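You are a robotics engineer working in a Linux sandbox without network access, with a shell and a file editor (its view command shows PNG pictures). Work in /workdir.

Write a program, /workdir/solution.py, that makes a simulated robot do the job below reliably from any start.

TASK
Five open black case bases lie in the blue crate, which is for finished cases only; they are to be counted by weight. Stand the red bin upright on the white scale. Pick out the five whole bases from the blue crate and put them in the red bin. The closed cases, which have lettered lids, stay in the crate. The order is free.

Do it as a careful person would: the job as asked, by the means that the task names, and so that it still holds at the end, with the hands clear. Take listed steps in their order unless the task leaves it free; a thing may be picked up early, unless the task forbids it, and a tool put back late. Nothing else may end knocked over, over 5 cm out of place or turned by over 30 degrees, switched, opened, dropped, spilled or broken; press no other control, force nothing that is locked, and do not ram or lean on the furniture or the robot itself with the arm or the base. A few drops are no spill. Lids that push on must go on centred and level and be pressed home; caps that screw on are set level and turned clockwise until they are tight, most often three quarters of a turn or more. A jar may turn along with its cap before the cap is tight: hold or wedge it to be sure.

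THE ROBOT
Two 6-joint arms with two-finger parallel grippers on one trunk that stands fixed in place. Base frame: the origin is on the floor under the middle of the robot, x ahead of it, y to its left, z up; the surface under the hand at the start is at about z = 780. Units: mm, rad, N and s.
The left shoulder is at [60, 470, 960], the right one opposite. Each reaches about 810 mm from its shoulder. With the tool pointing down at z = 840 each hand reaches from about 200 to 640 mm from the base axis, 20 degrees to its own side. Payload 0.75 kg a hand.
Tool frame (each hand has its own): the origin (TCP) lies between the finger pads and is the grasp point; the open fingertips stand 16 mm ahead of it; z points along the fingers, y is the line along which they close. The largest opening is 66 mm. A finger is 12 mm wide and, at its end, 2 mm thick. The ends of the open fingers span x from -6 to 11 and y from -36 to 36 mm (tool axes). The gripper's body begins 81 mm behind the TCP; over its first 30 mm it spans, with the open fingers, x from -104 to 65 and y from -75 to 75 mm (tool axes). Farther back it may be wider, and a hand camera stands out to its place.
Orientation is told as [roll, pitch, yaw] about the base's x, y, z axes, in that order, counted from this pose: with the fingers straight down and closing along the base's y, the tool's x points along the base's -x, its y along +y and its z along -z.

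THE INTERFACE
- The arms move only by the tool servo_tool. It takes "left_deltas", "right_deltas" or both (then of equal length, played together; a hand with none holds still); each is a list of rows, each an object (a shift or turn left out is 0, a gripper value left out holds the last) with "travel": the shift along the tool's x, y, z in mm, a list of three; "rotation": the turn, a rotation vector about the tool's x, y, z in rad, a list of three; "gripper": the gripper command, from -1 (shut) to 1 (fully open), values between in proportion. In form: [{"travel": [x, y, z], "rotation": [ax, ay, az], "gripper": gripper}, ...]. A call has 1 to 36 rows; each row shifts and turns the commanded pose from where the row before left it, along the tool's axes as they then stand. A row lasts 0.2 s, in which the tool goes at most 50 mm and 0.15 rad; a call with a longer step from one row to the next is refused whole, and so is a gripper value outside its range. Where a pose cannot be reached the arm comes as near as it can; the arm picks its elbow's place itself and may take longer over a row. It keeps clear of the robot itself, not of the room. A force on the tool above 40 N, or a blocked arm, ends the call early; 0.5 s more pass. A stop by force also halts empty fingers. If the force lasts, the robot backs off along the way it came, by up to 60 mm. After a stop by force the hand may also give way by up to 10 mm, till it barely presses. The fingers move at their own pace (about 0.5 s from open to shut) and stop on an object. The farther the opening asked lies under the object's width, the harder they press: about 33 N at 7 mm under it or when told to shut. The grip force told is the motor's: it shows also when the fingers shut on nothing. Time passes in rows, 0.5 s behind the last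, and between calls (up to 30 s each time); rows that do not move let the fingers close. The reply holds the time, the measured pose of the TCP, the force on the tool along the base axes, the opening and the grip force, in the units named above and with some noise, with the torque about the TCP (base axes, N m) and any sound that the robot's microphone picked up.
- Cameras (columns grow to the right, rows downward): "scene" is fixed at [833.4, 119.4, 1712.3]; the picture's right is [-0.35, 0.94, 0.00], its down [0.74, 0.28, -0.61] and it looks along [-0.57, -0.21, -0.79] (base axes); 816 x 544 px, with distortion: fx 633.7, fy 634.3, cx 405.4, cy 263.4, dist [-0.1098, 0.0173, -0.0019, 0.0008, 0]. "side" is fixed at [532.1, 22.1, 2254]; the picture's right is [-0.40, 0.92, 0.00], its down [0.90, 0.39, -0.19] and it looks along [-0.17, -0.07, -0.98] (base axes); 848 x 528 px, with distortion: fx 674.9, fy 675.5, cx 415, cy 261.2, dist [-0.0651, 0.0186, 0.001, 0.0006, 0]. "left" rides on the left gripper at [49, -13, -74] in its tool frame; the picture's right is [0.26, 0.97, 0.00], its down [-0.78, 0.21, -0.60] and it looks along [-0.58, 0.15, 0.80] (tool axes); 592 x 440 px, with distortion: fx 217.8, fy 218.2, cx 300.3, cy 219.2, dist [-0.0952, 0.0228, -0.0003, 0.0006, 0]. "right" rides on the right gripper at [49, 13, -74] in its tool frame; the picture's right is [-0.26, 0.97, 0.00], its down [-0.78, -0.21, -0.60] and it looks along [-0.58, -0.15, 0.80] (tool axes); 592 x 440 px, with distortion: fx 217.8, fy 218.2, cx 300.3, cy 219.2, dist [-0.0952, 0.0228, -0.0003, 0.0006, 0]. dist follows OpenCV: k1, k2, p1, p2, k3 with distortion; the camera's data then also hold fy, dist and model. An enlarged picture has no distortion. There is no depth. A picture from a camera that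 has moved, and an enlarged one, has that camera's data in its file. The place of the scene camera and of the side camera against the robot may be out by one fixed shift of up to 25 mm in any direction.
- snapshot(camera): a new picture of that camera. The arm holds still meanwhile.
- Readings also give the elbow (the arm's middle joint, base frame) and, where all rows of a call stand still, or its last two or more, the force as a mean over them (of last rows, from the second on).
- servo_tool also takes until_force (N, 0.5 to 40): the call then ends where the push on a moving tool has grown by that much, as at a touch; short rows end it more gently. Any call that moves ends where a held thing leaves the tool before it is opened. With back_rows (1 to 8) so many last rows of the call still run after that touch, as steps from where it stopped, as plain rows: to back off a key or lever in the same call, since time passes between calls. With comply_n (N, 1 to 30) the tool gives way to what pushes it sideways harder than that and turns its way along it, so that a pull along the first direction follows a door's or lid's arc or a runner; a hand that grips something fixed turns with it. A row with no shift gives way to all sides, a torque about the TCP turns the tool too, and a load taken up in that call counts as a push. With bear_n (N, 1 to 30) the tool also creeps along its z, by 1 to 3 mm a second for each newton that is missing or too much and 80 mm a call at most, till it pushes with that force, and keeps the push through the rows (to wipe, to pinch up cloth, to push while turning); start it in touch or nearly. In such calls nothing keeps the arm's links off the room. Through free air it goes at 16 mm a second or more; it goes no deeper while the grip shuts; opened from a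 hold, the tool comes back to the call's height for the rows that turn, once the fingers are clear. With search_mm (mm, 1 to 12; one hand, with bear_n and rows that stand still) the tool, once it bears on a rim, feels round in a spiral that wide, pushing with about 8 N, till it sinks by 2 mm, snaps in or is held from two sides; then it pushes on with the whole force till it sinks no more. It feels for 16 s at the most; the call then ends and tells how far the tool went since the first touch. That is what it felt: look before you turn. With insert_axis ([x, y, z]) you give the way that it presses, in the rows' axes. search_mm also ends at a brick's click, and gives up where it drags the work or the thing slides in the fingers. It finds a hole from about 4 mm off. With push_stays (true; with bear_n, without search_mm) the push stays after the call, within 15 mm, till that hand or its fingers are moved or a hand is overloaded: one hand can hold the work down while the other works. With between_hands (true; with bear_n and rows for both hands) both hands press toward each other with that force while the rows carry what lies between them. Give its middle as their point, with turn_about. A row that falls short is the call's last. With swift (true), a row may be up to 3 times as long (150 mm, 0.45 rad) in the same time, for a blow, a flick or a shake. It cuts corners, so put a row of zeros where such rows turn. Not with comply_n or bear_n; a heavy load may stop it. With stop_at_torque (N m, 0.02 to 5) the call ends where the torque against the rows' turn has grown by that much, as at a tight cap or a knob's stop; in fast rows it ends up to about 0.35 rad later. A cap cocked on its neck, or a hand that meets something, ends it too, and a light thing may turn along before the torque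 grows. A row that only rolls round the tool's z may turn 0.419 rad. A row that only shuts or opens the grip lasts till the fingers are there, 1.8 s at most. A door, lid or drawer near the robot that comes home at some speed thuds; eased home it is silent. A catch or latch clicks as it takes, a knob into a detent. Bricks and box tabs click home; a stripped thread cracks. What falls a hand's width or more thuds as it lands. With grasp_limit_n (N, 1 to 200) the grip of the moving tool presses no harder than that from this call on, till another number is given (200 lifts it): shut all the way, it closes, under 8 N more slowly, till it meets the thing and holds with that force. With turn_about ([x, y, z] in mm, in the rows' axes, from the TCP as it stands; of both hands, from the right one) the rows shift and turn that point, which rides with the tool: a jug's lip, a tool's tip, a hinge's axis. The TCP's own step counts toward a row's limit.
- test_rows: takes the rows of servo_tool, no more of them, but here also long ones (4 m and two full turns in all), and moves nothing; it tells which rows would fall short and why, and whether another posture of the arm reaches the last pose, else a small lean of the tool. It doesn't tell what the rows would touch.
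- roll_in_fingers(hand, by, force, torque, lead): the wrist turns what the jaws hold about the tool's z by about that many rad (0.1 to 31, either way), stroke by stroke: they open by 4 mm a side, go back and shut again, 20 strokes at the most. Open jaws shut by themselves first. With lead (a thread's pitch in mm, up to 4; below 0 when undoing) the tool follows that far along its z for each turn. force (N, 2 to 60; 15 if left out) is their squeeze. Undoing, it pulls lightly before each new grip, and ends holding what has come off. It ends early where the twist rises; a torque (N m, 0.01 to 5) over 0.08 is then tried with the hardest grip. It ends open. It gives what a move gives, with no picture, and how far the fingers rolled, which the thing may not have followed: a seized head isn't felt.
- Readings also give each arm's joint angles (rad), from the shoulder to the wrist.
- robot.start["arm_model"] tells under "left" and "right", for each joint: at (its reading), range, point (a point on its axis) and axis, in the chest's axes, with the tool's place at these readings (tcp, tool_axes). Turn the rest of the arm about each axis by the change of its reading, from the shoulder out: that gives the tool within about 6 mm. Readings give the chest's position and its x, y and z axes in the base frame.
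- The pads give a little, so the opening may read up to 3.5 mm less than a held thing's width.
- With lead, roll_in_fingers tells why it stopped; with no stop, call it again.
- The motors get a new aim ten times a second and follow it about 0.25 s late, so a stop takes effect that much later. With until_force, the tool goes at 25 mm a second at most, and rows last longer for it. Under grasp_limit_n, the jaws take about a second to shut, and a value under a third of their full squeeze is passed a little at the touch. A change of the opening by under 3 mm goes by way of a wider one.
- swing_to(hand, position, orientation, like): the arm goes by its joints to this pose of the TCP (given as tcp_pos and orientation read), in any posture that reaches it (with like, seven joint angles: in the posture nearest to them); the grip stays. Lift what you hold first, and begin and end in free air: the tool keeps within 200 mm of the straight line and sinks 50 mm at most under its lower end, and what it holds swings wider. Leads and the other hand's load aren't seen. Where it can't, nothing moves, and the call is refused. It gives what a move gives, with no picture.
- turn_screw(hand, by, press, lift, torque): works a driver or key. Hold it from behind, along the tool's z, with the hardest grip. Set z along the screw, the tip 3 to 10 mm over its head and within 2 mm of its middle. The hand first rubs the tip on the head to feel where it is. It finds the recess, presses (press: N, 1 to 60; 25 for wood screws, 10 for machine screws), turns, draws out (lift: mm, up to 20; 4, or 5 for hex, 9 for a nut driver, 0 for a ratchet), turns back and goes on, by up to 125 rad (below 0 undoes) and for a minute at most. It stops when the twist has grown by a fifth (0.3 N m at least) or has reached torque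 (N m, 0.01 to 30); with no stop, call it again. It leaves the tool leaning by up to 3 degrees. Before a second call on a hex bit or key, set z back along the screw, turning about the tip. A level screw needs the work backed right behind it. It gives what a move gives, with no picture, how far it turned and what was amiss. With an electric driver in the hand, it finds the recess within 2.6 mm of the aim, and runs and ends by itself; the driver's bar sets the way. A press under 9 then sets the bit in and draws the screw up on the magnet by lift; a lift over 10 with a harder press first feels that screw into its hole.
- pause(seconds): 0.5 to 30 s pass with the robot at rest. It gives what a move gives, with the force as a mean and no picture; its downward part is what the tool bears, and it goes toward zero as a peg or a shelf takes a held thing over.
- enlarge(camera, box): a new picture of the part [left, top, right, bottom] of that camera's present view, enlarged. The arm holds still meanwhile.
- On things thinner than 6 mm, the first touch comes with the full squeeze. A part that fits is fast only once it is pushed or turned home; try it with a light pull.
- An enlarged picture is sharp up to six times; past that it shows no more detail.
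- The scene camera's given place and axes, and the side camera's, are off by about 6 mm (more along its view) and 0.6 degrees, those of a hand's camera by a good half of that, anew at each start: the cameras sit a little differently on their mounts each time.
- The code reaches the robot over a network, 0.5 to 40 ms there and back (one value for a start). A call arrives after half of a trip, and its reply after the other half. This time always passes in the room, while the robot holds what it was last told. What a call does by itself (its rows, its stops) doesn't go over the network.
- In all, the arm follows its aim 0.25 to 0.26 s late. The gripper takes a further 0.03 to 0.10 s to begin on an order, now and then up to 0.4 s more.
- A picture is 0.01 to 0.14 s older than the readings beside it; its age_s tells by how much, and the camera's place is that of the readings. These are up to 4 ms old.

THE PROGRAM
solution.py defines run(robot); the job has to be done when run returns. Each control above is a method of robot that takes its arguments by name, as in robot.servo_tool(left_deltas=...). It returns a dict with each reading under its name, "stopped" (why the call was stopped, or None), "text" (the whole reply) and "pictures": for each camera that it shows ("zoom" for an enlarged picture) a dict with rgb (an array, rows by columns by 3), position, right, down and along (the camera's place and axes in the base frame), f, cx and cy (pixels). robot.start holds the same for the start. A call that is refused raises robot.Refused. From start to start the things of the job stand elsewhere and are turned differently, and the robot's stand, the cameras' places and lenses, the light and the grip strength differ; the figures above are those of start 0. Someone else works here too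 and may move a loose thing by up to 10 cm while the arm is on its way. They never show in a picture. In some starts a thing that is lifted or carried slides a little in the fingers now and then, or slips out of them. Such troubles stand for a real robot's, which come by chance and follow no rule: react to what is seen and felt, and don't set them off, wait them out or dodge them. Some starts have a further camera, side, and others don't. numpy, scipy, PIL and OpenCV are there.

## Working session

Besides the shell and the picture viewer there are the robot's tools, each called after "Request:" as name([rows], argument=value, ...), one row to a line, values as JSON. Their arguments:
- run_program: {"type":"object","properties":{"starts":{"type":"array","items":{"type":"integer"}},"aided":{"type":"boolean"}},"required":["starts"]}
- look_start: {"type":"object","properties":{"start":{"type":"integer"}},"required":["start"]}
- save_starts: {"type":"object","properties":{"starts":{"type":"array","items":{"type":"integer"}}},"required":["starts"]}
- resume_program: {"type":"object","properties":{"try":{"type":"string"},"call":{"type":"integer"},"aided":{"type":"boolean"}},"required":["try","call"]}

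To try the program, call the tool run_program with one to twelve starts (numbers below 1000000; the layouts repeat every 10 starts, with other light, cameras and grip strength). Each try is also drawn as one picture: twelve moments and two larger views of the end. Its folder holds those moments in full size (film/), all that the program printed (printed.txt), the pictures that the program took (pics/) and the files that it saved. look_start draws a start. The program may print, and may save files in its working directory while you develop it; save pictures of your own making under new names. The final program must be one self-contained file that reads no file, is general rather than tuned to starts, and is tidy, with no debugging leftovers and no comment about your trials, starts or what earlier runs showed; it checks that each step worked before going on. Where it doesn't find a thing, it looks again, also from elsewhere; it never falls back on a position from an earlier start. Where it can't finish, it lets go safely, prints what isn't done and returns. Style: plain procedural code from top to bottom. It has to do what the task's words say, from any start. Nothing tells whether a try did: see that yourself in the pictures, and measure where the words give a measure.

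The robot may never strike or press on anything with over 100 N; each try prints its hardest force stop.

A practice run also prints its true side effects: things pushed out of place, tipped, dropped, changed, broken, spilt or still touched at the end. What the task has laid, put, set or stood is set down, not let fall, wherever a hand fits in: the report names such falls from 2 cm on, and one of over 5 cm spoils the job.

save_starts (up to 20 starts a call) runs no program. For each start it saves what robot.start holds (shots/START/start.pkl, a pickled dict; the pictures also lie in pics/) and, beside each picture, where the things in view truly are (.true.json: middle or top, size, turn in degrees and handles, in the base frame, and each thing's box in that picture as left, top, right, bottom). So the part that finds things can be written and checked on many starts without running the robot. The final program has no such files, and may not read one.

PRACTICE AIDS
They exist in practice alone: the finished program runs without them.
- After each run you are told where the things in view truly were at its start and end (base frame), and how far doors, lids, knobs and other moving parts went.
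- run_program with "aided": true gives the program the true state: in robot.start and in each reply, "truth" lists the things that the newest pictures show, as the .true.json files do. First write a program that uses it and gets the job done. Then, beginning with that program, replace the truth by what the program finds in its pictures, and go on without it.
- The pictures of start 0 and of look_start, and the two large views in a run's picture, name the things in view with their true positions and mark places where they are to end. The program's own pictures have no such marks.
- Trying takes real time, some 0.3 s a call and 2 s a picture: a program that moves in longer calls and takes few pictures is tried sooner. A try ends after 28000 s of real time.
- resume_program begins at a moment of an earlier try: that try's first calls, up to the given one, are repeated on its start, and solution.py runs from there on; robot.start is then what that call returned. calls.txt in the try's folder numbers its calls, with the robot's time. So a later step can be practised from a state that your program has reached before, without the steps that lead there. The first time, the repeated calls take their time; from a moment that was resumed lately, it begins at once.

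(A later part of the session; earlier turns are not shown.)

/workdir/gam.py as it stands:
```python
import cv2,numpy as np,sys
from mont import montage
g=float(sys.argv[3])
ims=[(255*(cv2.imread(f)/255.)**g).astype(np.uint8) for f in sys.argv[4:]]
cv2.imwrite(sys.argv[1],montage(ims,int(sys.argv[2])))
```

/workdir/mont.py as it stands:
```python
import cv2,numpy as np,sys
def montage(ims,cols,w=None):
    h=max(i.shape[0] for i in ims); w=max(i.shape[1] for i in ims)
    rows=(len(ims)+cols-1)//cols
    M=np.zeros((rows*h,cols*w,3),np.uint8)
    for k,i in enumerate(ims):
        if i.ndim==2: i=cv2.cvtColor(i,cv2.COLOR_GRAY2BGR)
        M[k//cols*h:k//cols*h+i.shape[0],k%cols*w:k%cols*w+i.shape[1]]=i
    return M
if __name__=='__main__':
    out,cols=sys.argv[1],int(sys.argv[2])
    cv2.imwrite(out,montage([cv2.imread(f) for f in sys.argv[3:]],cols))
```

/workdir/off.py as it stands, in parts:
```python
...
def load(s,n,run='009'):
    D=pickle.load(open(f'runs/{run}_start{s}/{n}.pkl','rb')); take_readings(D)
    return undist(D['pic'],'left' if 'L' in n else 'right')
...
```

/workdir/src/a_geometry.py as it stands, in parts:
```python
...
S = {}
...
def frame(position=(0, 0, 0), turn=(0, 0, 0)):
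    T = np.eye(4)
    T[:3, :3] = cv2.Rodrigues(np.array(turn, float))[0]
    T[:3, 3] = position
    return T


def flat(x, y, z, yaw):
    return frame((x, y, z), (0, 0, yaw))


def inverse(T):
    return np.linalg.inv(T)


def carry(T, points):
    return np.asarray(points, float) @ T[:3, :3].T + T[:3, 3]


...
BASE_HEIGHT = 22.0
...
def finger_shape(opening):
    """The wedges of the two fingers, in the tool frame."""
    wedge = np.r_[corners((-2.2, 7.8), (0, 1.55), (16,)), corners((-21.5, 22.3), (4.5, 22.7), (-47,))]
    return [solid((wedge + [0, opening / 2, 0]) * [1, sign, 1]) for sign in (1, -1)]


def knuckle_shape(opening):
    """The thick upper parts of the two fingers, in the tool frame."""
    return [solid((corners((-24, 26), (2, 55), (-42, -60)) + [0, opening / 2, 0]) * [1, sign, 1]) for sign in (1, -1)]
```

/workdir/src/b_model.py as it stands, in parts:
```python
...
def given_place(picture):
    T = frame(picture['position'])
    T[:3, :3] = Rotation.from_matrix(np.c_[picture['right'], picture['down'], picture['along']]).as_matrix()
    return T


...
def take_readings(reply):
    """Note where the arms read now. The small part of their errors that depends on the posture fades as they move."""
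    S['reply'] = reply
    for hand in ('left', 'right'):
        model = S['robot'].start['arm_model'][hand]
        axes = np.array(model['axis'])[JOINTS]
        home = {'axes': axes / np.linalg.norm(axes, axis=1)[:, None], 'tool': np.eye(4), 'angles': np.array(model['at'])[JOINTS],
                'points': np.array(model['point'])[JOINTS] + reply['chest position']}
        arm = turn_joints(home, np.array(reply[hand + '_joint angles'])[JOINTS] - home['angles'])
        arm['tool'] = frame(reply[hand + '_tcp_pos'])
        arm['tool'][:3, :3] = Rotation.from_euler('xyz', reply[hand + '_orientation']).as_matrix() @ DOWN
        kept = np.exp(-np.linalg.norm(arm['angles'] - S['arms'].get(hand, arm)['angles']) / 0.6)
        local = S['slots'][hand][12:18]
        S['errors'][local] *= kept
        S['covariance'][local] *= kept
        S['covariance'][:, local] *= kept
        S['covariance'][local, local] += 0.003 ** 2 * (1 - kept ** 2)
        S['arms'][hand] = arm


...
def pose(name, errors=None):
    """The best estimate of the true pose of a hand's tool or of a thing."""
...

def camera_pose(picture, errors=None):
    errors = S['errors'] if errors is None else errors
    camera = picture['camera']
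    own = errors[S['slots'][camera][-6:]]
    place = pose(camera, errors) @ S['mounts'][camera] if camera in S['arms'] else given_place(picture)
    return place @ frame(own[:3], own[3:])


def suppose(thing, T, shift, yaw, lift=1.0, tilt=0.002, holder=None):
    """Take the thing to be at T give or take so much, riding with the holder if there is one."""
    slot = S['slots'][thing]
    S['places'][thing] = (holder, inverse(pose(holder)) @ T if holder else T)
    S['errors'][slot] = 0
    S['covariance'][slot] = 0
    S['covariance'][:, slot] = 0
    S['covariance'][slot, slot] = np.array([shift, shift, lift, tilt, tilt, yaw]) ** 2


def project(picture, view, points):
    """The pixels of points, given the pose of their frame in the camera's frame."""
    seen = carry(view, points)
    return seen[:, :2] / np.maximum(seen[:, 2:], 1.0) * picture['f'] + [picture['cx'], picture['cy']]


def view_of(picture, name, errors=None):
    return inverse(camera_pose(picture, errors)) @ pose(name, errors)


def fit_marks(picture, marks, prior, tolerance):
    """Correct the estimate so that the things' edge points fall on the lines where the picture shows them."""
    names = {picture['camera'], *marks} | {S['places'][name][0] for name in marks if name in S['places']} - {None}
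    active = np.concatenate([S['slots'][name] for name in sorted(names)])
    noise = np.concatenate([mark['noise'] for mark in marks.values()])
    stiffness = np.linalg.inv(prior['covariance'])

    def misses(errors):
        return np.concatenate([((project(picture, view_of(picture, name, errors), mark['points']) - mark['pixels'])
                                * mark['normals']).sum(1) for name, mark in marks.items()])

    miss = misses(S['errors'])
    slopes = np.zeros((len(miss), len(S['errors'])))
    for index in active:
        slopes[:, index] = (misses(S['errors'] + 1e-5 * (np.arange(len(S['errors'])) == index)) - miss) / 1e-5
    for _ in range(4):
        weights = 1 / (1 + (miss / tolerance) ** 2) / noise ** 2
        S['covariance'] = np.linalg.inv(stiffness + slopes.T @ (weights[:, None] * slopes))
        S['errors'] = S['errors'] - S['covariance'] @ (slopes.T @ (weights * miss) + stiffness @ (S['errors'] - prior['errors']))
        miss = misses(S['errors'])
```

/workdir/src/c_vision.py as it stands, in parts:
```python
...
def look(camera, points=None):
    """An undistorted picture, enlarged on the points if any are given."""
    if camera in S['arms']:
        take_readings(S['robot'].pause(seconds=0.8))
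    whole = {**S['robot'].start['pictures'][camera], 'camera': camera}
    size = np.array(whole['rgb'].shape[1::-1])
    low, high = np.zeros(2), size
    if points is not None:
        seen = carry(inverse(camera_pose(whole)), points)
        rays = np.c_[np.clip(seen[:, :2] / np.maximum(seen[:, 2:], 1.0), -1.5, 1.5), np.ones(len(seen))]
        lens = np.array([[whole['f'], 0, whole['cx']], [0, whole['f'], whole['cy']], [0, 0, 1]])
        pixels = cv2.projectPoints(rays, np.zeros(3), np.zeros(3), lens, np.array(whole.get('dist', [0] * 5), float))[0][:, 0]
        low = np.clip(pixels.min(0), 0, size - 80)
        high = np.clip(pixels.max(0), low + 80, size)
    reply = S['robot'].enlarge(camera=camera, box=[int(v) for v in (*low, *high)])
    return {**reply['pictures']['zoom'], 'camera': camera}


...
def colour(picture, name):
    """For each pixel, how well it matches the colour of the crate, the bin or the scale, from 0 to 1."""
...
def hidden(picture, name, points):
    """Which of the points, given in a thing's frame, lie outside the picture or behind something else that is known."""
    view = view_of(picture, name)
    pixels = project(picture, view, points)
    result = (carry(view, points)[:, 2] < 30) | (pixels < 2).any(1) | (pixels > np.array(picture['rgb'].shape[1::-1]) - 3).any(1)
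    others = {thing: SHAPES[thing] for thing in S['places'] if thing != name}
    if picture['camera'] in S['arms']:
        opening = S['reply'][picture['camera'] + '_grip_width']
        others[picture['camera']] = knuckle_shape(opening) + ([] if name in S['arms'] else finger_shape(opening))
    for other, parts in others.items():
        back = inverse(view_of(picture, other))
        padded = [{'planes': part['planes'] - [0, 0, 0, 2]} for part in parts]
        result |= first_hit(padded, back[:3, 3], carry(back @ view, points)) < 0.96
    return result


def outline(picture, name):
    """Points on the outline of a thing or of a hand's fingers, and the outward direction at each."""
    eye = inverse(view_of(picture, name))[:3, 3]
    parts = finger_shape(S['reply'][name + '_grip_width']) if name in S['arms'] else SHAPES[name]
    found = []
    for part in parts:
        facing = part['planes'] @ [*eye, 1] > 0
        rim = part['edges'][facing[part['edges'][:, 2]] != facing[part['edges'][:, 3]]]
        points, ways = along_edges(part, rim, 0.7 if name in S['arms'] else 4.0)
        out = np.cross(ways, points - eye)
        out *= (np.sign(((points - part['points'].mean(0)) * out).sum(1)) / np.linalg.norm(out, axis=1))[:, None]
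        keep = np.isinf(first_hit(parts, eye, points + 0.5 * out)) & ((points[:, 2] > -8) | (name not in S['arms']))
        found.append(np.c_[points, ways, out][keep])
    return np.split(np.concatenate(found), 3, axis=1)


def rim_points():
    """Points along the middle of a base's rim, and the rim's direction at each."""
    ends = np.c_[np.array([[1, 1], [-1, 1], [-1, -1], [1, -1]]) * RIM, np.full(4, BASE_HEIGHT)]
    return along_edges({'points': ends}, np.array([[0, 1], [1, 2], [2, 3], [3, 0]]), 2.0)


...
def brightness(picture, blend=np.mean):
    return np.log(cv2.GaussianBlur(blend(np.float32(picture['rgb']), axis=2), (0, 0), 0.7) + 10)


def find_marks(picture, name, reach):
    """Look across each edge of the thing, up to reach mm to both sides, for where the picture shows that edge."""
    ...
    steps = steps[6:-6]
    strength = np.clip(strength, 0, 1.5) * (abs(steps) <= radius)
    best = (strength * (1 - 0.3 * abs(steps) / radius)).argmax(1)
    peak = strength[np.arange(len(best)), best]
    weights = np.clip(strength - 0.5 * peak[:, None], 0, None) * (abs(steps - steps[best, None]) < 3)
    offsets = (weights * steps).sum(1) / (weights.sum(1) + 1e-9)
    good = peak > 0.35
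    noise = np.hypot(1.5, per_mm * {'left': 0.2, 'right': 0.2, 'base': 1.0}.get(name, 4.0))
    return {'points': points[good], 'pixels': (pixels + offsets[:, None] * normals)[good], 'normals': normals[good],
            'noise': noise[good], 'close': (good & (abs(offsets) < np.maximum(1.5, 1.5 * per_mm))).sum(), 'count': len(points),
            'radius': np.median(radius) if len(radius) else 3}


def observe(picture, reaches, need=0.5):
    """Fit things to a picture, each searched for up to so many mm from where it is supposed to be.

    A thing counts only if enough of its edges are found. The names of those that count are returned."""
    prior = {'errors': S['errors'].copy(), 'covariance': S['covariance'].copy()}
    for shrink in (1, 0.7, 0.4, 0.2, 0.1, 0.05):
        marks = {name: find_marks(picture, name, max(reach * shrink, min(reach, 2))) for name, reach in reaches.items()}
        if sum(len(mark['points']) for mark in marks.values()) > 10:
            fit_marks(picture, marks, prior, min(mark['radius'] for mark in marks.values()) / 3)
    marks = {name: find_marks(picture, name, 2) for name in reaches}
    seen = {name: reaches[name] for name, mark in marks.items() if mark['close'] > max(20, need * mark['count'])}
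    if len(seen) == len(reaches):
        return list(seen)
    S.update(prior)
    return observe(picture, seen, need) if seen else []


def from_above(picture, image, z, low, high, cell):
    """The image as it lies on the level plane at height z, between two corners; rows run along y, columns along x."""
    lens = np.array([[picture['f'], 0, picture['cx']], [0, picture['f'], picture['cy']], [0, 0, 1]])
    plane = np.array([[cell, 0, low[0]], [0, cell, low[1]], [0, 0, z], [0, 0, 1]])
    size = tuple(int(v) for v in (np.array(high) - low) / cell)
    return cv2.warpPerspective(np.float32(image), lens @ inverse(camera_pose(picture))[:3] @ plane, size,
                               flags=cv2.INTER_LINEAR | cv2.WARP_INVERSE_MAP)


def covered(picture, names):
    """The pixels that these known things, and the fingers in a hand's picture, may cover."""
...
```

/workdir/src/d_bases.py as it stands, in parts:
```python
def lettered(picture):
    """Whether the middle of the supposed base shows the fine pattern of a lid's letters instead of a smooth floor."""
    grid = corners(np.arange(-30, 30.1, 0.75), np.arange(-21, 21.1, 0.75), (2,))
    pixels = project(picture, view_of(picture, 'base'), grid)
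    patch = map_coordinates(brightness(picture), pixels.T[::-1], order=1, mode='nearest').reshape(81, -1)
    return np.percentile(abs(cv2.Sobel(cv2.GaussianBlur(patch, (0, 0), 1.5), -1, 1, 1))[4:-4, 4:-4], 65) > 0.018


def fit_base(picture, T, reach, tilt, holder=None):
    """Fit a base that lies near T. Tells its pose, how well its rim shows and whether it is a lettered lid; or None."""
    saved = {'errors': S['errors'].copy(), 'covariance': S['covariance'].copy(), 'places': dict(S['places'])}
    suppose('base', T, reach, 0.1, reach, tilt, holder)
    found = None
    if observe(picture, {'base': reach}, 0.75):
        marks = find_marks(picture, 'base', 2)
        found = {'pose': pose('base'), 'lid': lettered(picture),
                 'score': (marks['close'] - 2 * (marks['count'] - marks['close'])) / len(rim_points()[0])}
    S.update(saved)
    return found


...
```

```bash
cd /workdir; grep -v ' mv ' runs/011_start0/log.txt | grep -v 'confirm<carry' | cut -c1-200 | sed 's/  */ /g' | head -70; python3 - <<'E'
import pickle
C=pickle.load(open('runs/011_start0/calls.pkl','rb'))
for n,k,r in C:
    if 'heard' in r.get('text',''): print(n,k, r['text'][:900]); print(r.keys())
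E
```

```text
 4 pic 1 scene find_in<find<run | crate 484/526 d[ 7.7 1.7 8.8 0.3 -0.1 -0.4]
 4 pic 2 scene find_in<find<run | scale 133/133 d[-2.4 -1.4 -0.6 0. -0.1 -0.2]
 4 pic 3 scene find_in<find<run | bin 364/413 d[ 3.3 2.1 5.2 -0.3 -0.3 -0.6] at[ 337.2 -379.7 780.4 -0. -0. -23.1]
 9 open left 54 54.0 0.0
 16 pic 4 left sight<survey_scale<run | crate 137/143 d[ 14.9 -15.5 -14.9 0.4 0.9 0.6] | scale 74/75 d[ 17.1 -16. -16.7 0.4 0.9 0.5] | bin 402/417 d[ 23.4 -7.4 -20.1 0. 0.9 0.6]
 19 pic 5 left sight_fingers<survey_scale<run | left 174/178 mount [ 2. 2. -2.2]
 21 open left 30 29.9 0.0
 23 pic 6 left sight<survey_scale<run | crate 116/123 d[-0.7 0.1 -0.3 0. 0. 0.1] | scale 64/64 d[-0.9 0.3 -0.3 0. -0. 0. ] | bin 241/248 d[-1.3 -0.2 -0.6 0. -0. -0. ] at[ 352.7 -395.3 
 26 pic 7 left sight_fingers<survey_scale<run | left 178/178 mount [ 2.3 2.4 -2. ]
 37 pic 8 right sight<survey_scale<run | crate 318/329 d[ 1.6 -4.6 -14.7 -1.5 -0.2 0.7] | scale 182/182 d[ 4.8 -6.4 -8. -1.5 -0.2 0.8] | bin 93/152 d[ 9.6 -0.5 0.6 -1.3 -0.7 0.8] at[ 356. 
 40 pic 9 right sight_fingers<survey_scale<run | right 168/178 mount [ 1.9 -2.4 -1.4]
 46 pic 10 right survey_scale<run | crate NO 0/17 | scale 180/180 d[-1.8 3.6 0.1 0.6 0.2 -0.2] | bin 311/352 d[-4.8 2. -2.9 0.4 0.4 -0.2] at[ 353.6 -393.8 779.9 -0. -0. -22.6]
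 49 pic 11 right sight_fingers<survey_scale<run | right 167/174 mount [ 1.1 -3. -0. ]
 49 pic 12 scene confirm<place_bin<run | bin 352/413 d[-0.7 -0. -0.5 0.1 -0. -0.4] at[ 353.3 -393.9 779.9 0. -0. -23. ]
 49 pic 13 side confirm<place_bin<run | bin 273/392 d[-17.5 4.3 6.2 0.1 0.4 0.1] at[ 353.1 -393.7 779.9 0. -0. -22.9]
 52 open right 66 65.9 0.0
 58 pic 14 right find_in<grip_bin<stand_bin | bin 165/180 d[ 0.6 -2.7 2.6 0.2 -0.2 0.1] at[ 352.3 -394.9 780.4 0. -0. -22.4]
 62 pic 15 right sight<grip_bin<stand_bin | crate 146/166 d[ 1.7 1. 2.6 0.2 -0.1 0. ] | scale NO 4/16 | bin 93/100 d[ 2. -0.5 0.2 0.2 0. -0.1] at[ 352.7 -397.3 780.1 -0. -0. -22.5]
 67 pic 16 right sight<grip_bin<stand_bin | bin 69/73 d[ 0.5 -1.2 -0.5 -0. 0. 0.2] at[ 352.8 -398.1 779.8 -0. 0. -22.3]
 69 open right 40 40.1 0.1
 73 open right 0 2.8 33.1
 106 open right 30 30.2 0.1
 110 pic 27 scene confirm<place_bin<run | bin 243/270 d[ 2.8 -2.1 0.3 -0. 0. 0.1] at[303.9 -86.1 798.2 0. 0. -89.8]
 110 pic 28 side confirm<place_bin<run | bin 190/380 d[ 0. 0.9 0.3 0.1 0.1 -0.2] at[304.3 -86.1 798.4 0. -0. -89.9]
 114 open left 66 65.9 0.1
 117 pic 29 left sight<survey_crate | crate 206/206 d[ 3.8 -0.3 0.4 -0.2 -0.5 0.4] | scale NO 0/14 | bin NO 0/0
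 134 pic 31 left sight<survey_crate | crate 126/126 d[ 0.1 -4.3 0.6 -0.3 0. -0.1] | scale NO 0/0 | bin 24/24 d[ 4.1 -0.3 2.2 -0. -0.3 -0.1] at[305.6 -86.2 798.4 0. -0. -90.1]
 156 pic 33 left sight<survey_crate | crate 192/195 d[-0. 0.5 0.8 0. 0. 0.2] | scale NO 0/11 | bin 108/112 d[-0.4 1.3 0.6 -0. 0. 0.3] at[305.8 -86.4 798.3 0. -0. -90.1]
 174 pic 35 left sight<survey_crate | crate 130/130 d[-0.1 0.2 0.8 -0. 0. -0. ] | scale NO 0/0 | bin 106/106 d[-0.5 -0.3 0.9 -0. 0. -0.1] at[305.9 -86. 798.4 0. 0. -90.2]
 178 survey base [ 66. -110. 7.6 1.7 -0.9 0.2]
 178 survey base [-73.6 9. 8.1 -0.8 0.4 0.7]
 178 survey base [ -61.8 -108.4 11.1 2.3 1.2 -0.4]
 178 survey base [49. 14. 10.4 -4.7 -2.2 2.3]
 178 survey base [-59.9 108.9 13.1 2. -0.5 3.5]
 178 survey lid [ 59.2 116. 38. 6.3 1. 1.5]
 191 open left 66 65.9 0.0
 201 pic 37 left sight<look_into_bin<run | crate 145/145 d[-0.7 -0.1 -0.2 0. -0. 0. ] | bin 176/204 d[ 1.9 -3.4 -0.8 0. 0. -0.2] at[303.5 -87.5 797.7 0. 0. -90.4]
 201 CHOOSE 1.2 [ 65.8 -110.3 7.4 1.4 2.7 -179.8] grasp [ 20. -37. 7.] [ 0. -8. -0.]
 222 pic 38 left sight<grip_base<move_base | crate 100/100 d[-0.5 -0.7 0.9 -0. 0. -0. ]
 224 pic 39 fit_base grip_base<move_base<run (array([-0.2, -0.7, 0.6, 0.4, -0.4, -0.2]), array([ 418.6, 91.5, 789.1, 0.8, 1.8, -180. ]), np.float64(1.0), np.False_)
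 226 open left 20.0 20.2 0.0
 234 pic 40 left grip_base<move_base<run | base 118/122 d[-0.7 0.9 2.3 0.2 0.2 0.2] at[ 418.6 91.3 789.9 0.9 1.8 -179.8]
 240 SOUND ['heard: pop']
 240 open left 0 1.3 33.4
 245 pic 41 left check_hold<move_base<run | base 54/56 d[-0. 0.2 -0.2 -1.3 1.7 1.7] at[ 419.1 91. 844.5 3.6 3.9 -178. ]
 258 pic 42 left check_hold<move_base<run | base 56/56 d[ 0. -0.1 -0.1 0.2 0.9 0.6] at[268.8 -83.2 987.7 -3.4 -8.6 -89.3]
 281 open left 20.0 20.3 0.0
 290 open left 66 65.7 0.0
 295 pic 43 left sight<look_into_bin<run | crate 142/142 d[ 0.2 0.2 -0.5 0.1 0. 0. ] | bin 229/294 d[-0.2 -0.5 -1. -0. 0.1 0.1] at[303.1 -87.8 797.8 0. 0. -90.4]
 298 pic 44 fit_base look_into_bin<run (array([ 1.2, 1.1, -2.5, -1.1, -0.3, -2.6]), array([269.2, -88.8, 799.2, -1. , 0.7, -93. ]), np.float64(1.0), np.False_)
 298 CHOOSE 1.1 [-60.4 108.9 13.1 2.1 -0.5 3.4] grasp [ 20. -37. 7.] [ 0. -8. -0.]
 314 pic 45 left sight<grip_base<move_base | crate 89/104 d[ 1.3 -1.3 1.9 -0.2 -0.2 -0. ]
 316 pic 46 fit_base grip_base<move_base<run None
 316 Traceback (most recent call last):
 File "solution.py", line 1124, in w_run
 try: old(spy)
 ~~~^^^^^
 File "solution.py", line 1034, in run
 move_base(T, grasp, goal)
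 ~~~~~~~~~^^^^^^^^^^^^^^^^
 File "solution.py", line 1002, in move_base
 grip_base(base, grasp)
 ~~~~~~~~~^^^^^^^^^^^^^
 File "solution.py", line 978, in grip_base
 raise Trouble('the base is not where it was')
<run_path>.Trouble: the base is not where it was

servo_tool {'left_deltas': [{'gripper': -1.0}, {'gripper': -1.0}, {'gripper': -1.0}, {'gripper': -1.0}]} clock: 240.2
left_tcp_pos: [402.6, 124.6, 811.6]
left_orientation: [-0.005, -0.119, -3.119]
left_contact_force: [4.0, -3.6, 6.6]
left_mean force: [3.18, -3.18, 5.3]
left_torque: [0.18, 0.02, -0.12]
left_grip_width: 1.3
left_grasp_force: 33.4
left_joint angles: [0.757, 0.7, 0.0, 1.36, 0.086, 1.171, -2.4]
left_elbow: [232.8, 304.9, 1150.7]
right_tcp_pos: [231.9, -295.2, 1102.9]
right_orientation: [-0.009, -0.009, 0.007]
right_contact_force: [-0.1, -0.5, 0.8]
right_mean force: [-0.02, 0.04, -0.19]
right_torque: [0.04, 0.01, -0.02]
right_grip_width: 30.2
right_grasp_force: 0.0
right_joint angles: [0.805, -0.367, 0.0, 1.799, -0.012, 1.71, 0.794]
right_elbow: [26.8, -505.1, 1260.8]
left joints allow a turn about the tool's z of: [0.524, -5.411]
chest position: [0.1, -0.0, 960.0]
chest axes: [[1.0, 0.0, 0.0001], [0.0, 1.0, 0.0], [-0.0001, 0.0, 1.0]]
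heard: pop
dict_keys(['stopped', 'text', 'clock', 'left_tcp_pos', 'left_orientation', 'left_contact_force', 'left_mean force', 'left_torque', 'left_grip_width', 'left_grasp_force', 'left_joint angles', 'left_elbow', 'right_tcp_pos', 'right_orientation', 'right_contact_force', 'right_mean force', 'right_torque', 'right_grip_width', 'right_grasp_force', 'right_joint angles', 'right_elbow', "left joints allow a turn about the tool's z of", 'chest position', 'chest axes', 'heard', 'truth'])
```

```bash
cd /workdir && python3 - <<'E'
import pickle
C=pickle.load(open('runs/011_start0/calls.pkl','rb'))
print(C[0][2]['truth'][3])
last={}
for n,k,r in C:
    s=sorted((t['name'][:9],tuple(round(v,1) for v in t.get('centre',t.get('top'))),t.get('tilt')) for t in r.get('truth',[]) if 'lid' in t['name'] or 'card' in t['name'])
    if s and s!=last: print(r['clock'],n,s); last=s
E
python3 gam.py v/a.png 2 1.0 runs/011_start0/o0{43,44,45,46}.jpg
```

```text
{'name': 'case base', 'centre': [290.0, 209.0, 803.0], 'size': [125.0, 80.0, 22.0], 'yaw': 0.0, 'tilt': 0, 'foot_top_z': [792.0, 814.0]}
0.0 start [('card case', (416.0, 221.0, 803.0), 0), ('card case', (416.0, 314.0, 829.0), 0), ('card case', (416.0, 315.0, 804.0), 0), ('ribbed ca', (416.0, 221.0, 806.0), 0), ('ribbed ca', (416.0, 314.0, 831.0), 0), ('ribbed ca', (417.0, 315.0, 806.0), 0)]
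56.4 servo_tool [('card case', (416.0, 314.0, 829.0), 0), ('card case', (416.0, 315.0, 804.0), 0), ('card case', (554.0, -531.0, 866.0), 0), ('ribbed ca', (416.0, 221.0, 806.0), 0), ('ribbed ca', (416.0, 314.0, 831.0), 0), ('ribbed ca', (417.0, 315.0, 806.0), 0), ('ribbed ca', (554.0, -531.0, 869.0), 0), ('ribbed ca', (583.0, -433.0, 844.0), 0)]
60.3 servo_tool [('card case', (554.0, -531.0, 866.0), 0), ('card case', (554.0, -529.0, 841.0), 0), ('card case', (583.0, -433.0, 841.0), 0), ('card case', (585.0, -435.0, 816.0), 0), ('ribbed ca', (554.0, -531.0, 869.0), 0), ('ribbed ca', (554.0, -529.0, 844.0), 0), ('ribbed ca', (557.0, -530.0, 819.0), 0), ('ribbed ca', (583.0, -433.0, 844.0), 0), ('ribbed ca', (585.0, -435.0, 819.0), 0)]
80.4 servo_tool [('card case', (554.0, -531.0, 866.0), 0), ('card case', (583.0, -433.0, 841.0), 0), ('card case', (585.0, -435.0, 816.0), 0), ('card case', (587.0, -434.0, 791.0), 0), ('ribbed ca', (554.0, -531.0, 869.0), 0), ('ribbed ca', (583.0, -433.0, 844.0), 0), ('ribbed ca', (585.0, -435.0, 819.0), 0), ('ribbed ca', (587.0, -434.0, 794.0), 0)]
87.3 servo_tool [('card case', (554.0, -531.0, 866.0), 0), ('card case', (554.0, -529.0, 841.0), 0), ('card case', (583.0, -433.0, 841.0), 0), ('card case', (585.0, -435.0, 816.0), 0), ('ribbed ca', (554.0, -531.0, 869.0), 0), ('ribbed ca', (554.0, -529.0, 844.0), 0), ('ribbed ca', (583.0, -433.0, 844.0), 0), ('ribbed ca', (585.0, -435.0, 819.0), 0)]
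93.5 servo_tool [('card case', (416.0, 221.0, 803.0), 0), ('card case', (416.0, 314.0, 829.0), 0), ('card case', (416.0, 315.0, 804.0), 0), ('ribbed ca', (416.0, 221.0, 806.0), 0), ('ribbed ca', (416.0, 314.0, 831.0), 0), ('ribbed ca', (417.0, 315.0, 806.0), 0)]
199.1 servo_tool [('card case', (416.0, 221.0, 803.0), 0), ('ribbed ca', (416.0, 221.0, 806.0), 0)]
219.8 servo_tool [('card case', (416.0, 221.0, 803.0), 0), ('card case', (416.0, 314.0, 829.0), 0), ('card case', (416.0, 315.0, 804.0), 0), ('ribbed ca', (416.0, 221.0, 806.0), 0), ('ribbed ca', (416.0, 314.0, 831.0), 0), ('ribbed ca', (417.0, 315.0, 806.0), 0), ('ribbed ca', (677.0, -40.0, 856.0), 169)]
227.9 servo_tool [('card case', (416.0, 221.0, 803.0), 0), ('card case', (416.0, 314.0, 829.0), 0), ('card case', (416.0, 315.0, 804.0), 0), ('ribbed ca', (416.0, 221.0, 806.0), 0), ('ribbed ca', (416.0, 314.0, 831.0), 0), ('ribbed ca', (417.0, 315.0, 806.0), 0), ('ribbed ca', (678.0, -4.0, 804.0), 169)]
240.2 servo_tool [('card case', (416.0, 221.0, 803.0), 0), ('card case', (416.0, 314.0, 830.0), 1), ('card case', (416.0, 315.0, 803.0), 0), ('ribbed ca', (416.0, 221.0, 806.0), 0), ('ribbed ca', (417.0, 314.0, 833.0), 1), ('ribbed ca', (417.0, 315.0, 808.0), 1), ('ribbed ca', (678.0, -4.0, 804.0), 169)]
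242.2 servo_tool [('card case', (416.0, 221.0, 803.0), 0), ('card case', (416.0, 314.0, 830.0), 1), ('card case', (416.0, 315.0, 803.0), 0), ('ribbed ca', (416.0, 221.0, 806.0), 0), ('ribbed ca', (416.0, 314.0, 833.0), 1), ('ribbed ca', (417.0, 315.0, 808.0), 1), ('ribbed ca', (678.0, -4.0, 804.0), 169)]
248.5 servo_tool [('card case', (416.0, 221.0, 803.0), 0), ('card case', (416.0, 314.0, 830.0), 1), ('card case', (416.0, 315.0, 803.0), 0), ('ribbed ca', (416.0, 221.0, 806.0), 0), ('ribbed ca', (416.0, 314.0, 833.0), 1), ('ribbed ca', (417.0, 315.0, 808.0), 1)]
256.4 servo_tool [('card case', (416.0, 221.0, 803.0), 0), ('ribbed ca', (416.0, 221.0, 806.0), 0)]
265.7 servo_tool [('card case', (416.0, 221.0, 803.0), 0), ('ribbed ca', (416.0, 221.0, 806.0), 0), ('ribbed ca', (677.0, -40.0, 856.0), 169)]
284.1 servo_tool [('card case', (416.0, 221.0, 803.0), 0), ('ribbed ca', (416.0, 221.0, 806.0), 0)]
311.8 servo_tool [('card case', (416.0, 221.0, 803.0), 0), ('card case', (416.0, 314.0, 830.0), 1), ('card case', (416.0, 315.0, 803.0), 0), ('ribbed ca', (416.0, 221.0, 806.0), 0), ('ribbed ca', (416.0, 314.0, 833.0), 1), ('ribbed ca', (417.0, 315.0, 808.0), 1)]
```

View /workdir/v/a.png

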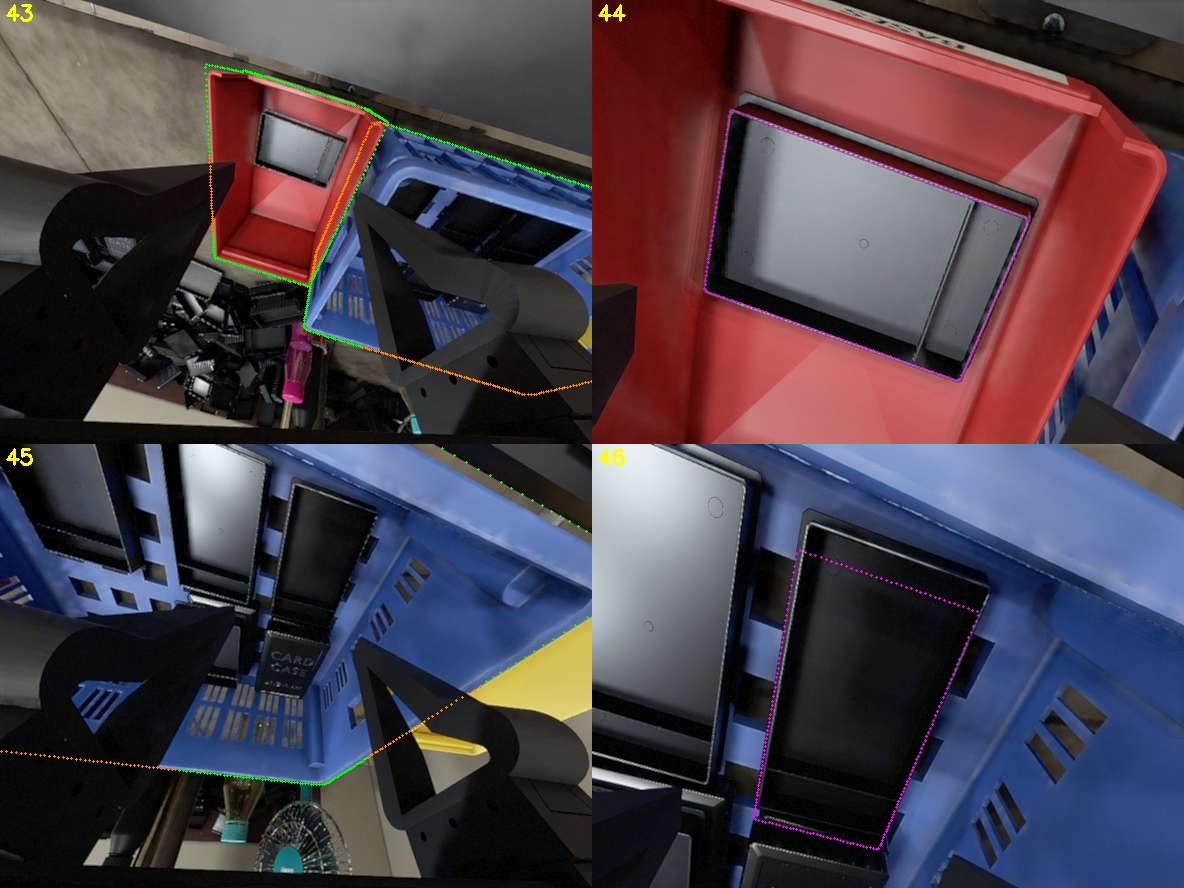

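```bash
cd /workdir && python3 - <<'E'
def sub(f,a,b,c=1):
    s=open(f).read(); assert a in s,(f,a); open(f,'w').write(s.replace(a,b,c))
def between(f,a,b,new):
    s=open(f).read(); i=s.index(a); j=s.index(b,i) if b else len(s); open(f,'w').write(s[:i]+new+s[j:])
b='src/b_model.py'
between(b,'def camera_pose','def suppose','''def camera_pose(picture, errors=None):
    errors = S['errors'] if errors is None else errors
    camera = picture['camera']
    if 'place' in picture:
        return picture['place']
    own = errors[S['slots'][camera][-6:]]
    place = pose(camera, errors) @ S['mounts'][camera] if camera in S['arms'] else given_place(picture)
    return place @ frame(own[:3], own[3:])


def kept(picture):
    """A hand's picture that stays of use when the arm has moved on."""
    return {**picture, 'place': camera_pose(picture), 'fingers': view_of(picture, picture['camera'])}


''')
sub(b,'kept = np.exp','fading = np.exp'); sub(b,'*= kept','*= fading',9); sub(b,'kept ** 2','fading ** 2')
between(b,'def view_of','    stiffness =','''def view_of(picture, name, errors=None):
    if name == picture['camera'] and 'fingers' in picture:
        return picture['fingers']
    return inverse(camera_pose(picture, errors)) @ pose(name, errors)


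def fit_marks(marks, prior):
    """Correct the estimate so that the things' edge points fall on the lines where the pictures show them."""
    names = {mark['name'] for mark in marks} | {mark['picture']['camera'] for mark in marks if 'place' not in mark['picture']}
    names |= {S['places'][name][0] for name in names if name in S['places']} - {None}
    active = np.concatenate([S['slots'][name] for name in sorted(names)])
    noise = np.concatenate([mark['noise'] for mark in marks])
    tolerance = min(mark['radius'] for mark in marks if mark['count']) / 3
''')
sub(b,'''((project(picture, view_of(picture, name, errors), mark['points']) - mark['pixels'])
                                * mark['normals']).sum(1) for name, mark in marks.items()])''','''((project(mark['picture'], view_of(mark['picture'], mark['name'], errors), mark['points']) - mark['pixels'])
                                * mark['normals']).sum(1) for mark in marks])''')
c='src/c_vision.py'
sub(c,"return {**reply['pictures']['zoom'], 'camera': camera}","return {**reply['pictures']['zoom'], 'camera': camera, 'opening': reply.get(camera + '_grip_width')}")
sub(c,"""        opening = S['reply'][picture['camera'] + '_grip_width']
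        others[picture['camera']] = knuckle_shape(opening) + ([] if name in S['arms'] else finger_shape(opening))""","""        others[picture['camera']] = knuckle_shape(picture['opening']) + ([] if name in S['arms'] else finger_shape(picture['opening']))""")
sub(c,"finger_shape(S['reply'][name + '_grip_width']) if","finger_shape(picture['opening']) if")
sub(c,"""        opening = S['reply'][picture['camera'] + '_grip_width']
        shapes[picture['camera']] = finger_shape(opening) + knuckle_shape(opening)""","""        shapes[picture['camera']] = finger_shape(picture['opening']) + knuckle_shape(picture['opening'])""")
sub(c,"reply.get(camera + '_grip_width')","S['reply'].get(camera + '_grip_width')")
sub(c,"""    return {'points': points[good], 'pixels'""","""    return {'picture': picture, 'name': name, 'points': points[good], 'pixels'""")
between(c,'def observe','def from_above','''def observe(pictures, reaches, need=0.5):
    """Fit things to pictures, each thing searched for up to so many mm from where it is supposed to be.

    A thing counts only if enough of its edges are found. The names of those that count are returned."""
    prior = {'errors': S['errors'].copy(), 'covariance': S['covariance'].copy()}
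    for shrink in (1, 0.7, 0.4, 0.2, 0.1, 0.05):
        marks = [find_marks(picture, name, max(reach * shrink, min(reach, 2))) for name, reach in reaches.items() for picture in pictures]
        if sum(len(mark['points']) for mark in marks) > 10:
            fit_marks(marks, prior)
    seen = {}
    for name, reach in reaches.items():
        close, count = edges_found(pictures, name)
        if close > max(20, need * count):
            seen[name] = reach
    if len(seen) == len(reaches):
        return list(seen)
    S.update(prior)
    return observe(pictures, seen, need) if seen else []


def edges_found(pictures, name):
    """How many of a thing's edge points the pictures show in their places, and how many they should show."""
    return np.sum([(mark['close'], mark['count']) for mark in (find_marks(picture, name, 2) for picture in pictures)], axis=0)


''')
d='src/d_bases.py'
between(d,'def fit_base',None,'''def fit_base(pictures, T, reach, tilt, holder=None):
    """Fit a base that lies near T. Tells its pose, how well its rim shows and whether it is a lettered lid; or None."""
    saved = {'errors': S['errors'].copy(), 'covariance': S['covariance'].copy(), 'places': dict(S['places'])}
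    suppose('base', T, reach, 0.1, reach, tilt, holder)
    found = None
    if observe(pictures, {'base': reach}, 0.6):
        close, count = edges_found(pictures, 'base')
        found = {'pose': pose('base'), 'pattern': [lettered(picture) for picture in pictures], 'close': close, 'count': count,
                 'score': (close - 2 * (count - close)) / len(rim_points()[0])}
    S.update(saved)
    return found


def rim_guesses(pictures, levels, centre, half, count):
    """The level poses near the centre whose rims lie best on edges that turn brighter away from the cameras."""
    cell, size = 1.5, 104
    low = np.array(centre) - half - size * cell / 2
    points, ways = rim_points()
    guesses = []
    for z in levels:
        views, blues = [], []
        for picture in pictures:
            plan, blue, seen = [from_above(picture, image, z + BASE_HEIGHT, low, 2 * np.array(centre) - low, cell / 2)
                                for image in (brightness(picture), colour(picture, 'crate'), ~covered(picture, []))]
            seen = cv2.erode(seen, np.ones((5, 5))) > 0.99
            sight = np.float32(low + np.indices(plan.shape)[::-1].transpose(1, 2, 0) * cell / 2 - camera_pose(picture)[:2, 3])
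            views.append((cv2.Sobel(plan, -1, 1, 0) * seen, cv2.Sobel(plan, -1, 0, 1) * seen, sight[..., 0].copy(), sight[..., 1].copy()))
            blues.append(np.float32(blue[::2, ::2] > 0.7))
        scores, yaws = [], np.arange(-np.pi / 2, np.pi / 2, np.pi / 60)
        for yaw in yaws:
            T = flat(0, 0, 0, yaw)
            cells = np.int32(carry(T, points)[:, 1::-1] / cell + size / 2 + 0.5)
            inside = cv2.fillConvexPoly(np.zeros((size, size), np.float32), cv2.convexHull(cells[:, ::-1].copy()), 1)
            score = -2 * cv2.matchTemplate(sum(blues), inside / inside.sum(), cv2.TM_CCORR)
            for axis in (0, 1):
                x, y = T[:2, axis].tolist()
                steps = [(dx * x + dy * y) * np.sign(sx * x + sy * y) - abs(dx * y - dy * x) for dx, dy, sx, sy in views]
                evidence = sum(cv2.dilate(np.clip(step - 0.2, 0, 1), np.ones((3, 3))) for step in steps)
                template = np.zeros((size, size), np.float32)
                template[tuple(cells[ways[:, axis] == 0].T)] = 1 / len(points)
                score += cv2.matchTemplate(cv2.GaussianBlur(evidence, (0, 0), 1.2)[::2, ::2].copy(), template, cv2.TM_CCORR)
            scores.append(score)
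        best = np.max(scores, axis=0)
        for row, column in np.argwhere((best == cv2.dilate(best, np.ones((11, 11)))) & (best > 0.2)):
            yaw = yaws[np.argmax([score[row, column] for score in scores])]
            guesses.append((best[row, column], flat(*(low + (np.array([column, row]) + size / 2) * cell), z, yaw)))
    guesses.sort(key=lambda guess: -guess[0])
    return [T for _, T in guesses[:count]]


''')
sub(d,'[4:-4, 4:-4], 65) > 0.018','[4:-4, 4:-4], 65) if not hidden(picture, \'base\', grid).any() else np.nan')
E
cat t4.py | head -40; cat t6.py 2>/dev/null | head -40; ls runs/009_start0 | tr '\n' ' '
```

```text
from off import *
import sys
names='cx cy cz cch ccr cbx cby sx sy sr sz bfx bfy bfyb bwx bwy bwz btx bty btyb btz bti'.split()
g0=np.array([150,200,170,3,9,150,200,85,110,20,18,70,111,111,71,113,70,74.5,117,117,125,70.])
def verts(g):
    cx,cy,cz,ch,cr,cbx,cby,sx,sy,sr,sz,fx,fy,fyb,wx,wy,wz,tx,ty,tyb,tz,ti=g
    hull=np.concatenate([ring(cbx,cby,0,cr),ring(cx,cy,cz-ch,cr),ring(cx-ch,cy-ch,cz,cr-1)])
    c=np.concatenate
    return {'crate':[corners((-140,140),(-190,190),(0,12))]+[c([hull[s*hull[:,0]>0],corners((s*135,),(-185,185),(0,cz))]) for s in(1,-1)]+[c([hull[s*hull[:,1]>0],corners((-135,135),(s*185,),(0,cz))]) for s in(1,-1)],
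     'scale':[c([ring(sx,sy,sz,sr,4),ring(sx,sy,sz-4,sr,4)])],
     'bin':[c([corners((-fx,fx),(-fy,fyb),(0,)),corners((-wx,wx),(-wy,fyb),(wz,))]),c([corners((-fx,fx),(fyb-3,fyb),(0,)),corners((-tx,tx),(tyb-5,tyb),(tz,))])]+[c([corners((s*(fx-4),s*fx),(-fy,fyb),(0,)),corners((s*ti,s*tx),(-ty,tyb),(tz,))]) for s in(1,-1)]}
def setshape(g):
    for k,v in verts(g).items(): sol.SHAPES[k]=[solid(p) for p in v]
def basis(g,name,P):
    # weights of the vertices for each point
    V=np.concatenate(verts(g)[name]); E=[];o=0
    for p in sol.SHAPES[name]: E.append(p['edges'][:,:2]+o); o+=len(p['points'])
    E=np.concatenate(E); a,b=V[E[:,0]],V[E[:,1]]; t=np.clip(((P[:,None]-a)*(b-a)).sum(2)/((b-a)**2).sum(1),0,1)
    k=np.linalg.norm(a+t[...,None]*(b-a)-P[:,None],axis=2).argmin(1); t=t[np.arange(len(P)),k]
    W=np.zeros((len(P),len(V))); W[np.arange(len(P)),E[k,0]]=1-t; W[np.arange(len(P)),E[k,1]]=t; return W
g=g0.copy()
for it in range(2):
    setshape(g); Hs=np.eye(len(g))/25.; bs=(g0-g)/25.; rep=[]
    for s in (0,2,4,7,13,19):
        st=start(s); tr=truth(s); C0=S['covariance'].copy()
        for th in ('crate','scale','bin'): suppose(th,tr[th],0.4,0.002 if th!='bin' else 0.008,0.2,0.001)
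        C0=S['covariance'].copy(); rows=[]
        for n in ('scene','side','FRz0','FLz0','FLz1','SR0','SR1','SR2','FR0','SL0','SL1','SL2','SL3','FL0'):
            pic=undist(st['pictures'][n],n) if n[0]=='s' else load(s,n); h=pic['camera']
            ok=observe(pic,{h:8} if 'z' in n else {'crate':35,'scale':35,'bin':35},0.3)
            if not ok: continue
            M={k:find_marks(pic,k,4 if k!=h else 1) for k in ok}
            def mis(e,gg=None):
                return np.concatenate([((project(pic,view_of(pic,k,e),m['points'] if gg is None or k==h else m['W']@np.concatenate(verts(gg)[k]))-m['pixels'])*m['normals']).sum(1)/m['noise'] for k,m in M.items()])
            for k,m in M.items():
                if k!=h: m['W']=basis(g,k,m['points'])
            e=S['errors']; r=mis(e); Jx=np.zeros((len(r),len(e)))
            for i in np.concatenate([S['slots'][k] for k in {h,*ok}]): Jx[:,i]=(mis(e+1e-5*(np.arange(len(e))==i))-r)/1e-5
            Jg=np.array([(mis(e,g+1e-3*np.eye(len(g))[i])-mis(e,g))/1e-3 for i in range(len(g))]).T
            w=1/np.sqrt(1+(r/0.5)**2); loc=S['slots'][h][12:18] if h in S['arms'] else np.array([],int)
from off import *
ims=[]
for s in (0,10,4,3):
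    st=start(s); tr=truth(s); pic=undist(st['pictures']['side'],'side')
    for th in ('crate','scale','bin'): suppose(th,tr[th],.3,0.001)
    observe(pic,{'crate':35,'scale':35,'bin':35})
    im=np.dstack([from_above(pic,pic['rgb'][...,k],795,(100,-700),(700,100),1.25) for k in (2,1,0)])
    im=(255*(im/255)**.6).astype(np.uint8).copy()
    for x in range(200,700,100): cv2.line(im,(int((x-100)/1.25),0),(int((x-100)/1.25),640),(0,255,0)); cv2.putText(im,str(x),(int((x-100)/1.25),12),0,.4,(0,255,255))
    for y in range(-600,100,100): cv2.putText(im,str(y),(0,int((y+700)/1.25)),0,.4,(0,255,255))
    cv2.circle(im,(int(240/1.25),int(400/1.25)),int(139/1.25),(255,255,0))
    ims.append(im)
cv2.imwrite('v/a.png',montage(ims,4))
FL0.pkl FL0.png FL1.pkl FL1.png FL2.pkl FL2.png FLz0.pkl FLz0.png FLz1.pkl FLz1.png FLz2.pkl FLz2.png FR0.pkl FR0.png FR1.pkl FR1.png FR2.pkl FR2.png FRz0.pkl FRz0.png FRz1.pkl FRz1.png FRz2.pkl FRz2.png SL0.pkl SL0.png SL0z0.pkl SL0z0.png SL0z1.pkl SL0z1.png SL0z2.pkl SL0z2.png SL0z3.pkl SL0z3.png SL1.pkl SL1.png SL1z0.pkl SL1z0.png SL1z1.pkl SL1z1.png SL1z2.pkl SL1z2.png SL1z3.pkl SL1z3.png SL2.pkl SL2.png SL2z0.pkl SL2z0.png SL2z1.pkl SL2z1.png SL2z2.pkl SL2z2.png SL2z3.pkl SL2z3.png SL3.pkl SL3.png SL3z0.pkl SL3z0.png SL3z1.pkl SL3z1.png SL3z2.pkl SL3z2.png SL3z3.pkl SL3z3.png SR0.pkl SR0.png SR1.pkl SR1.png SR2.pkl SR2.png calls.txt film film.png pics printed.txt solution.py 
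```

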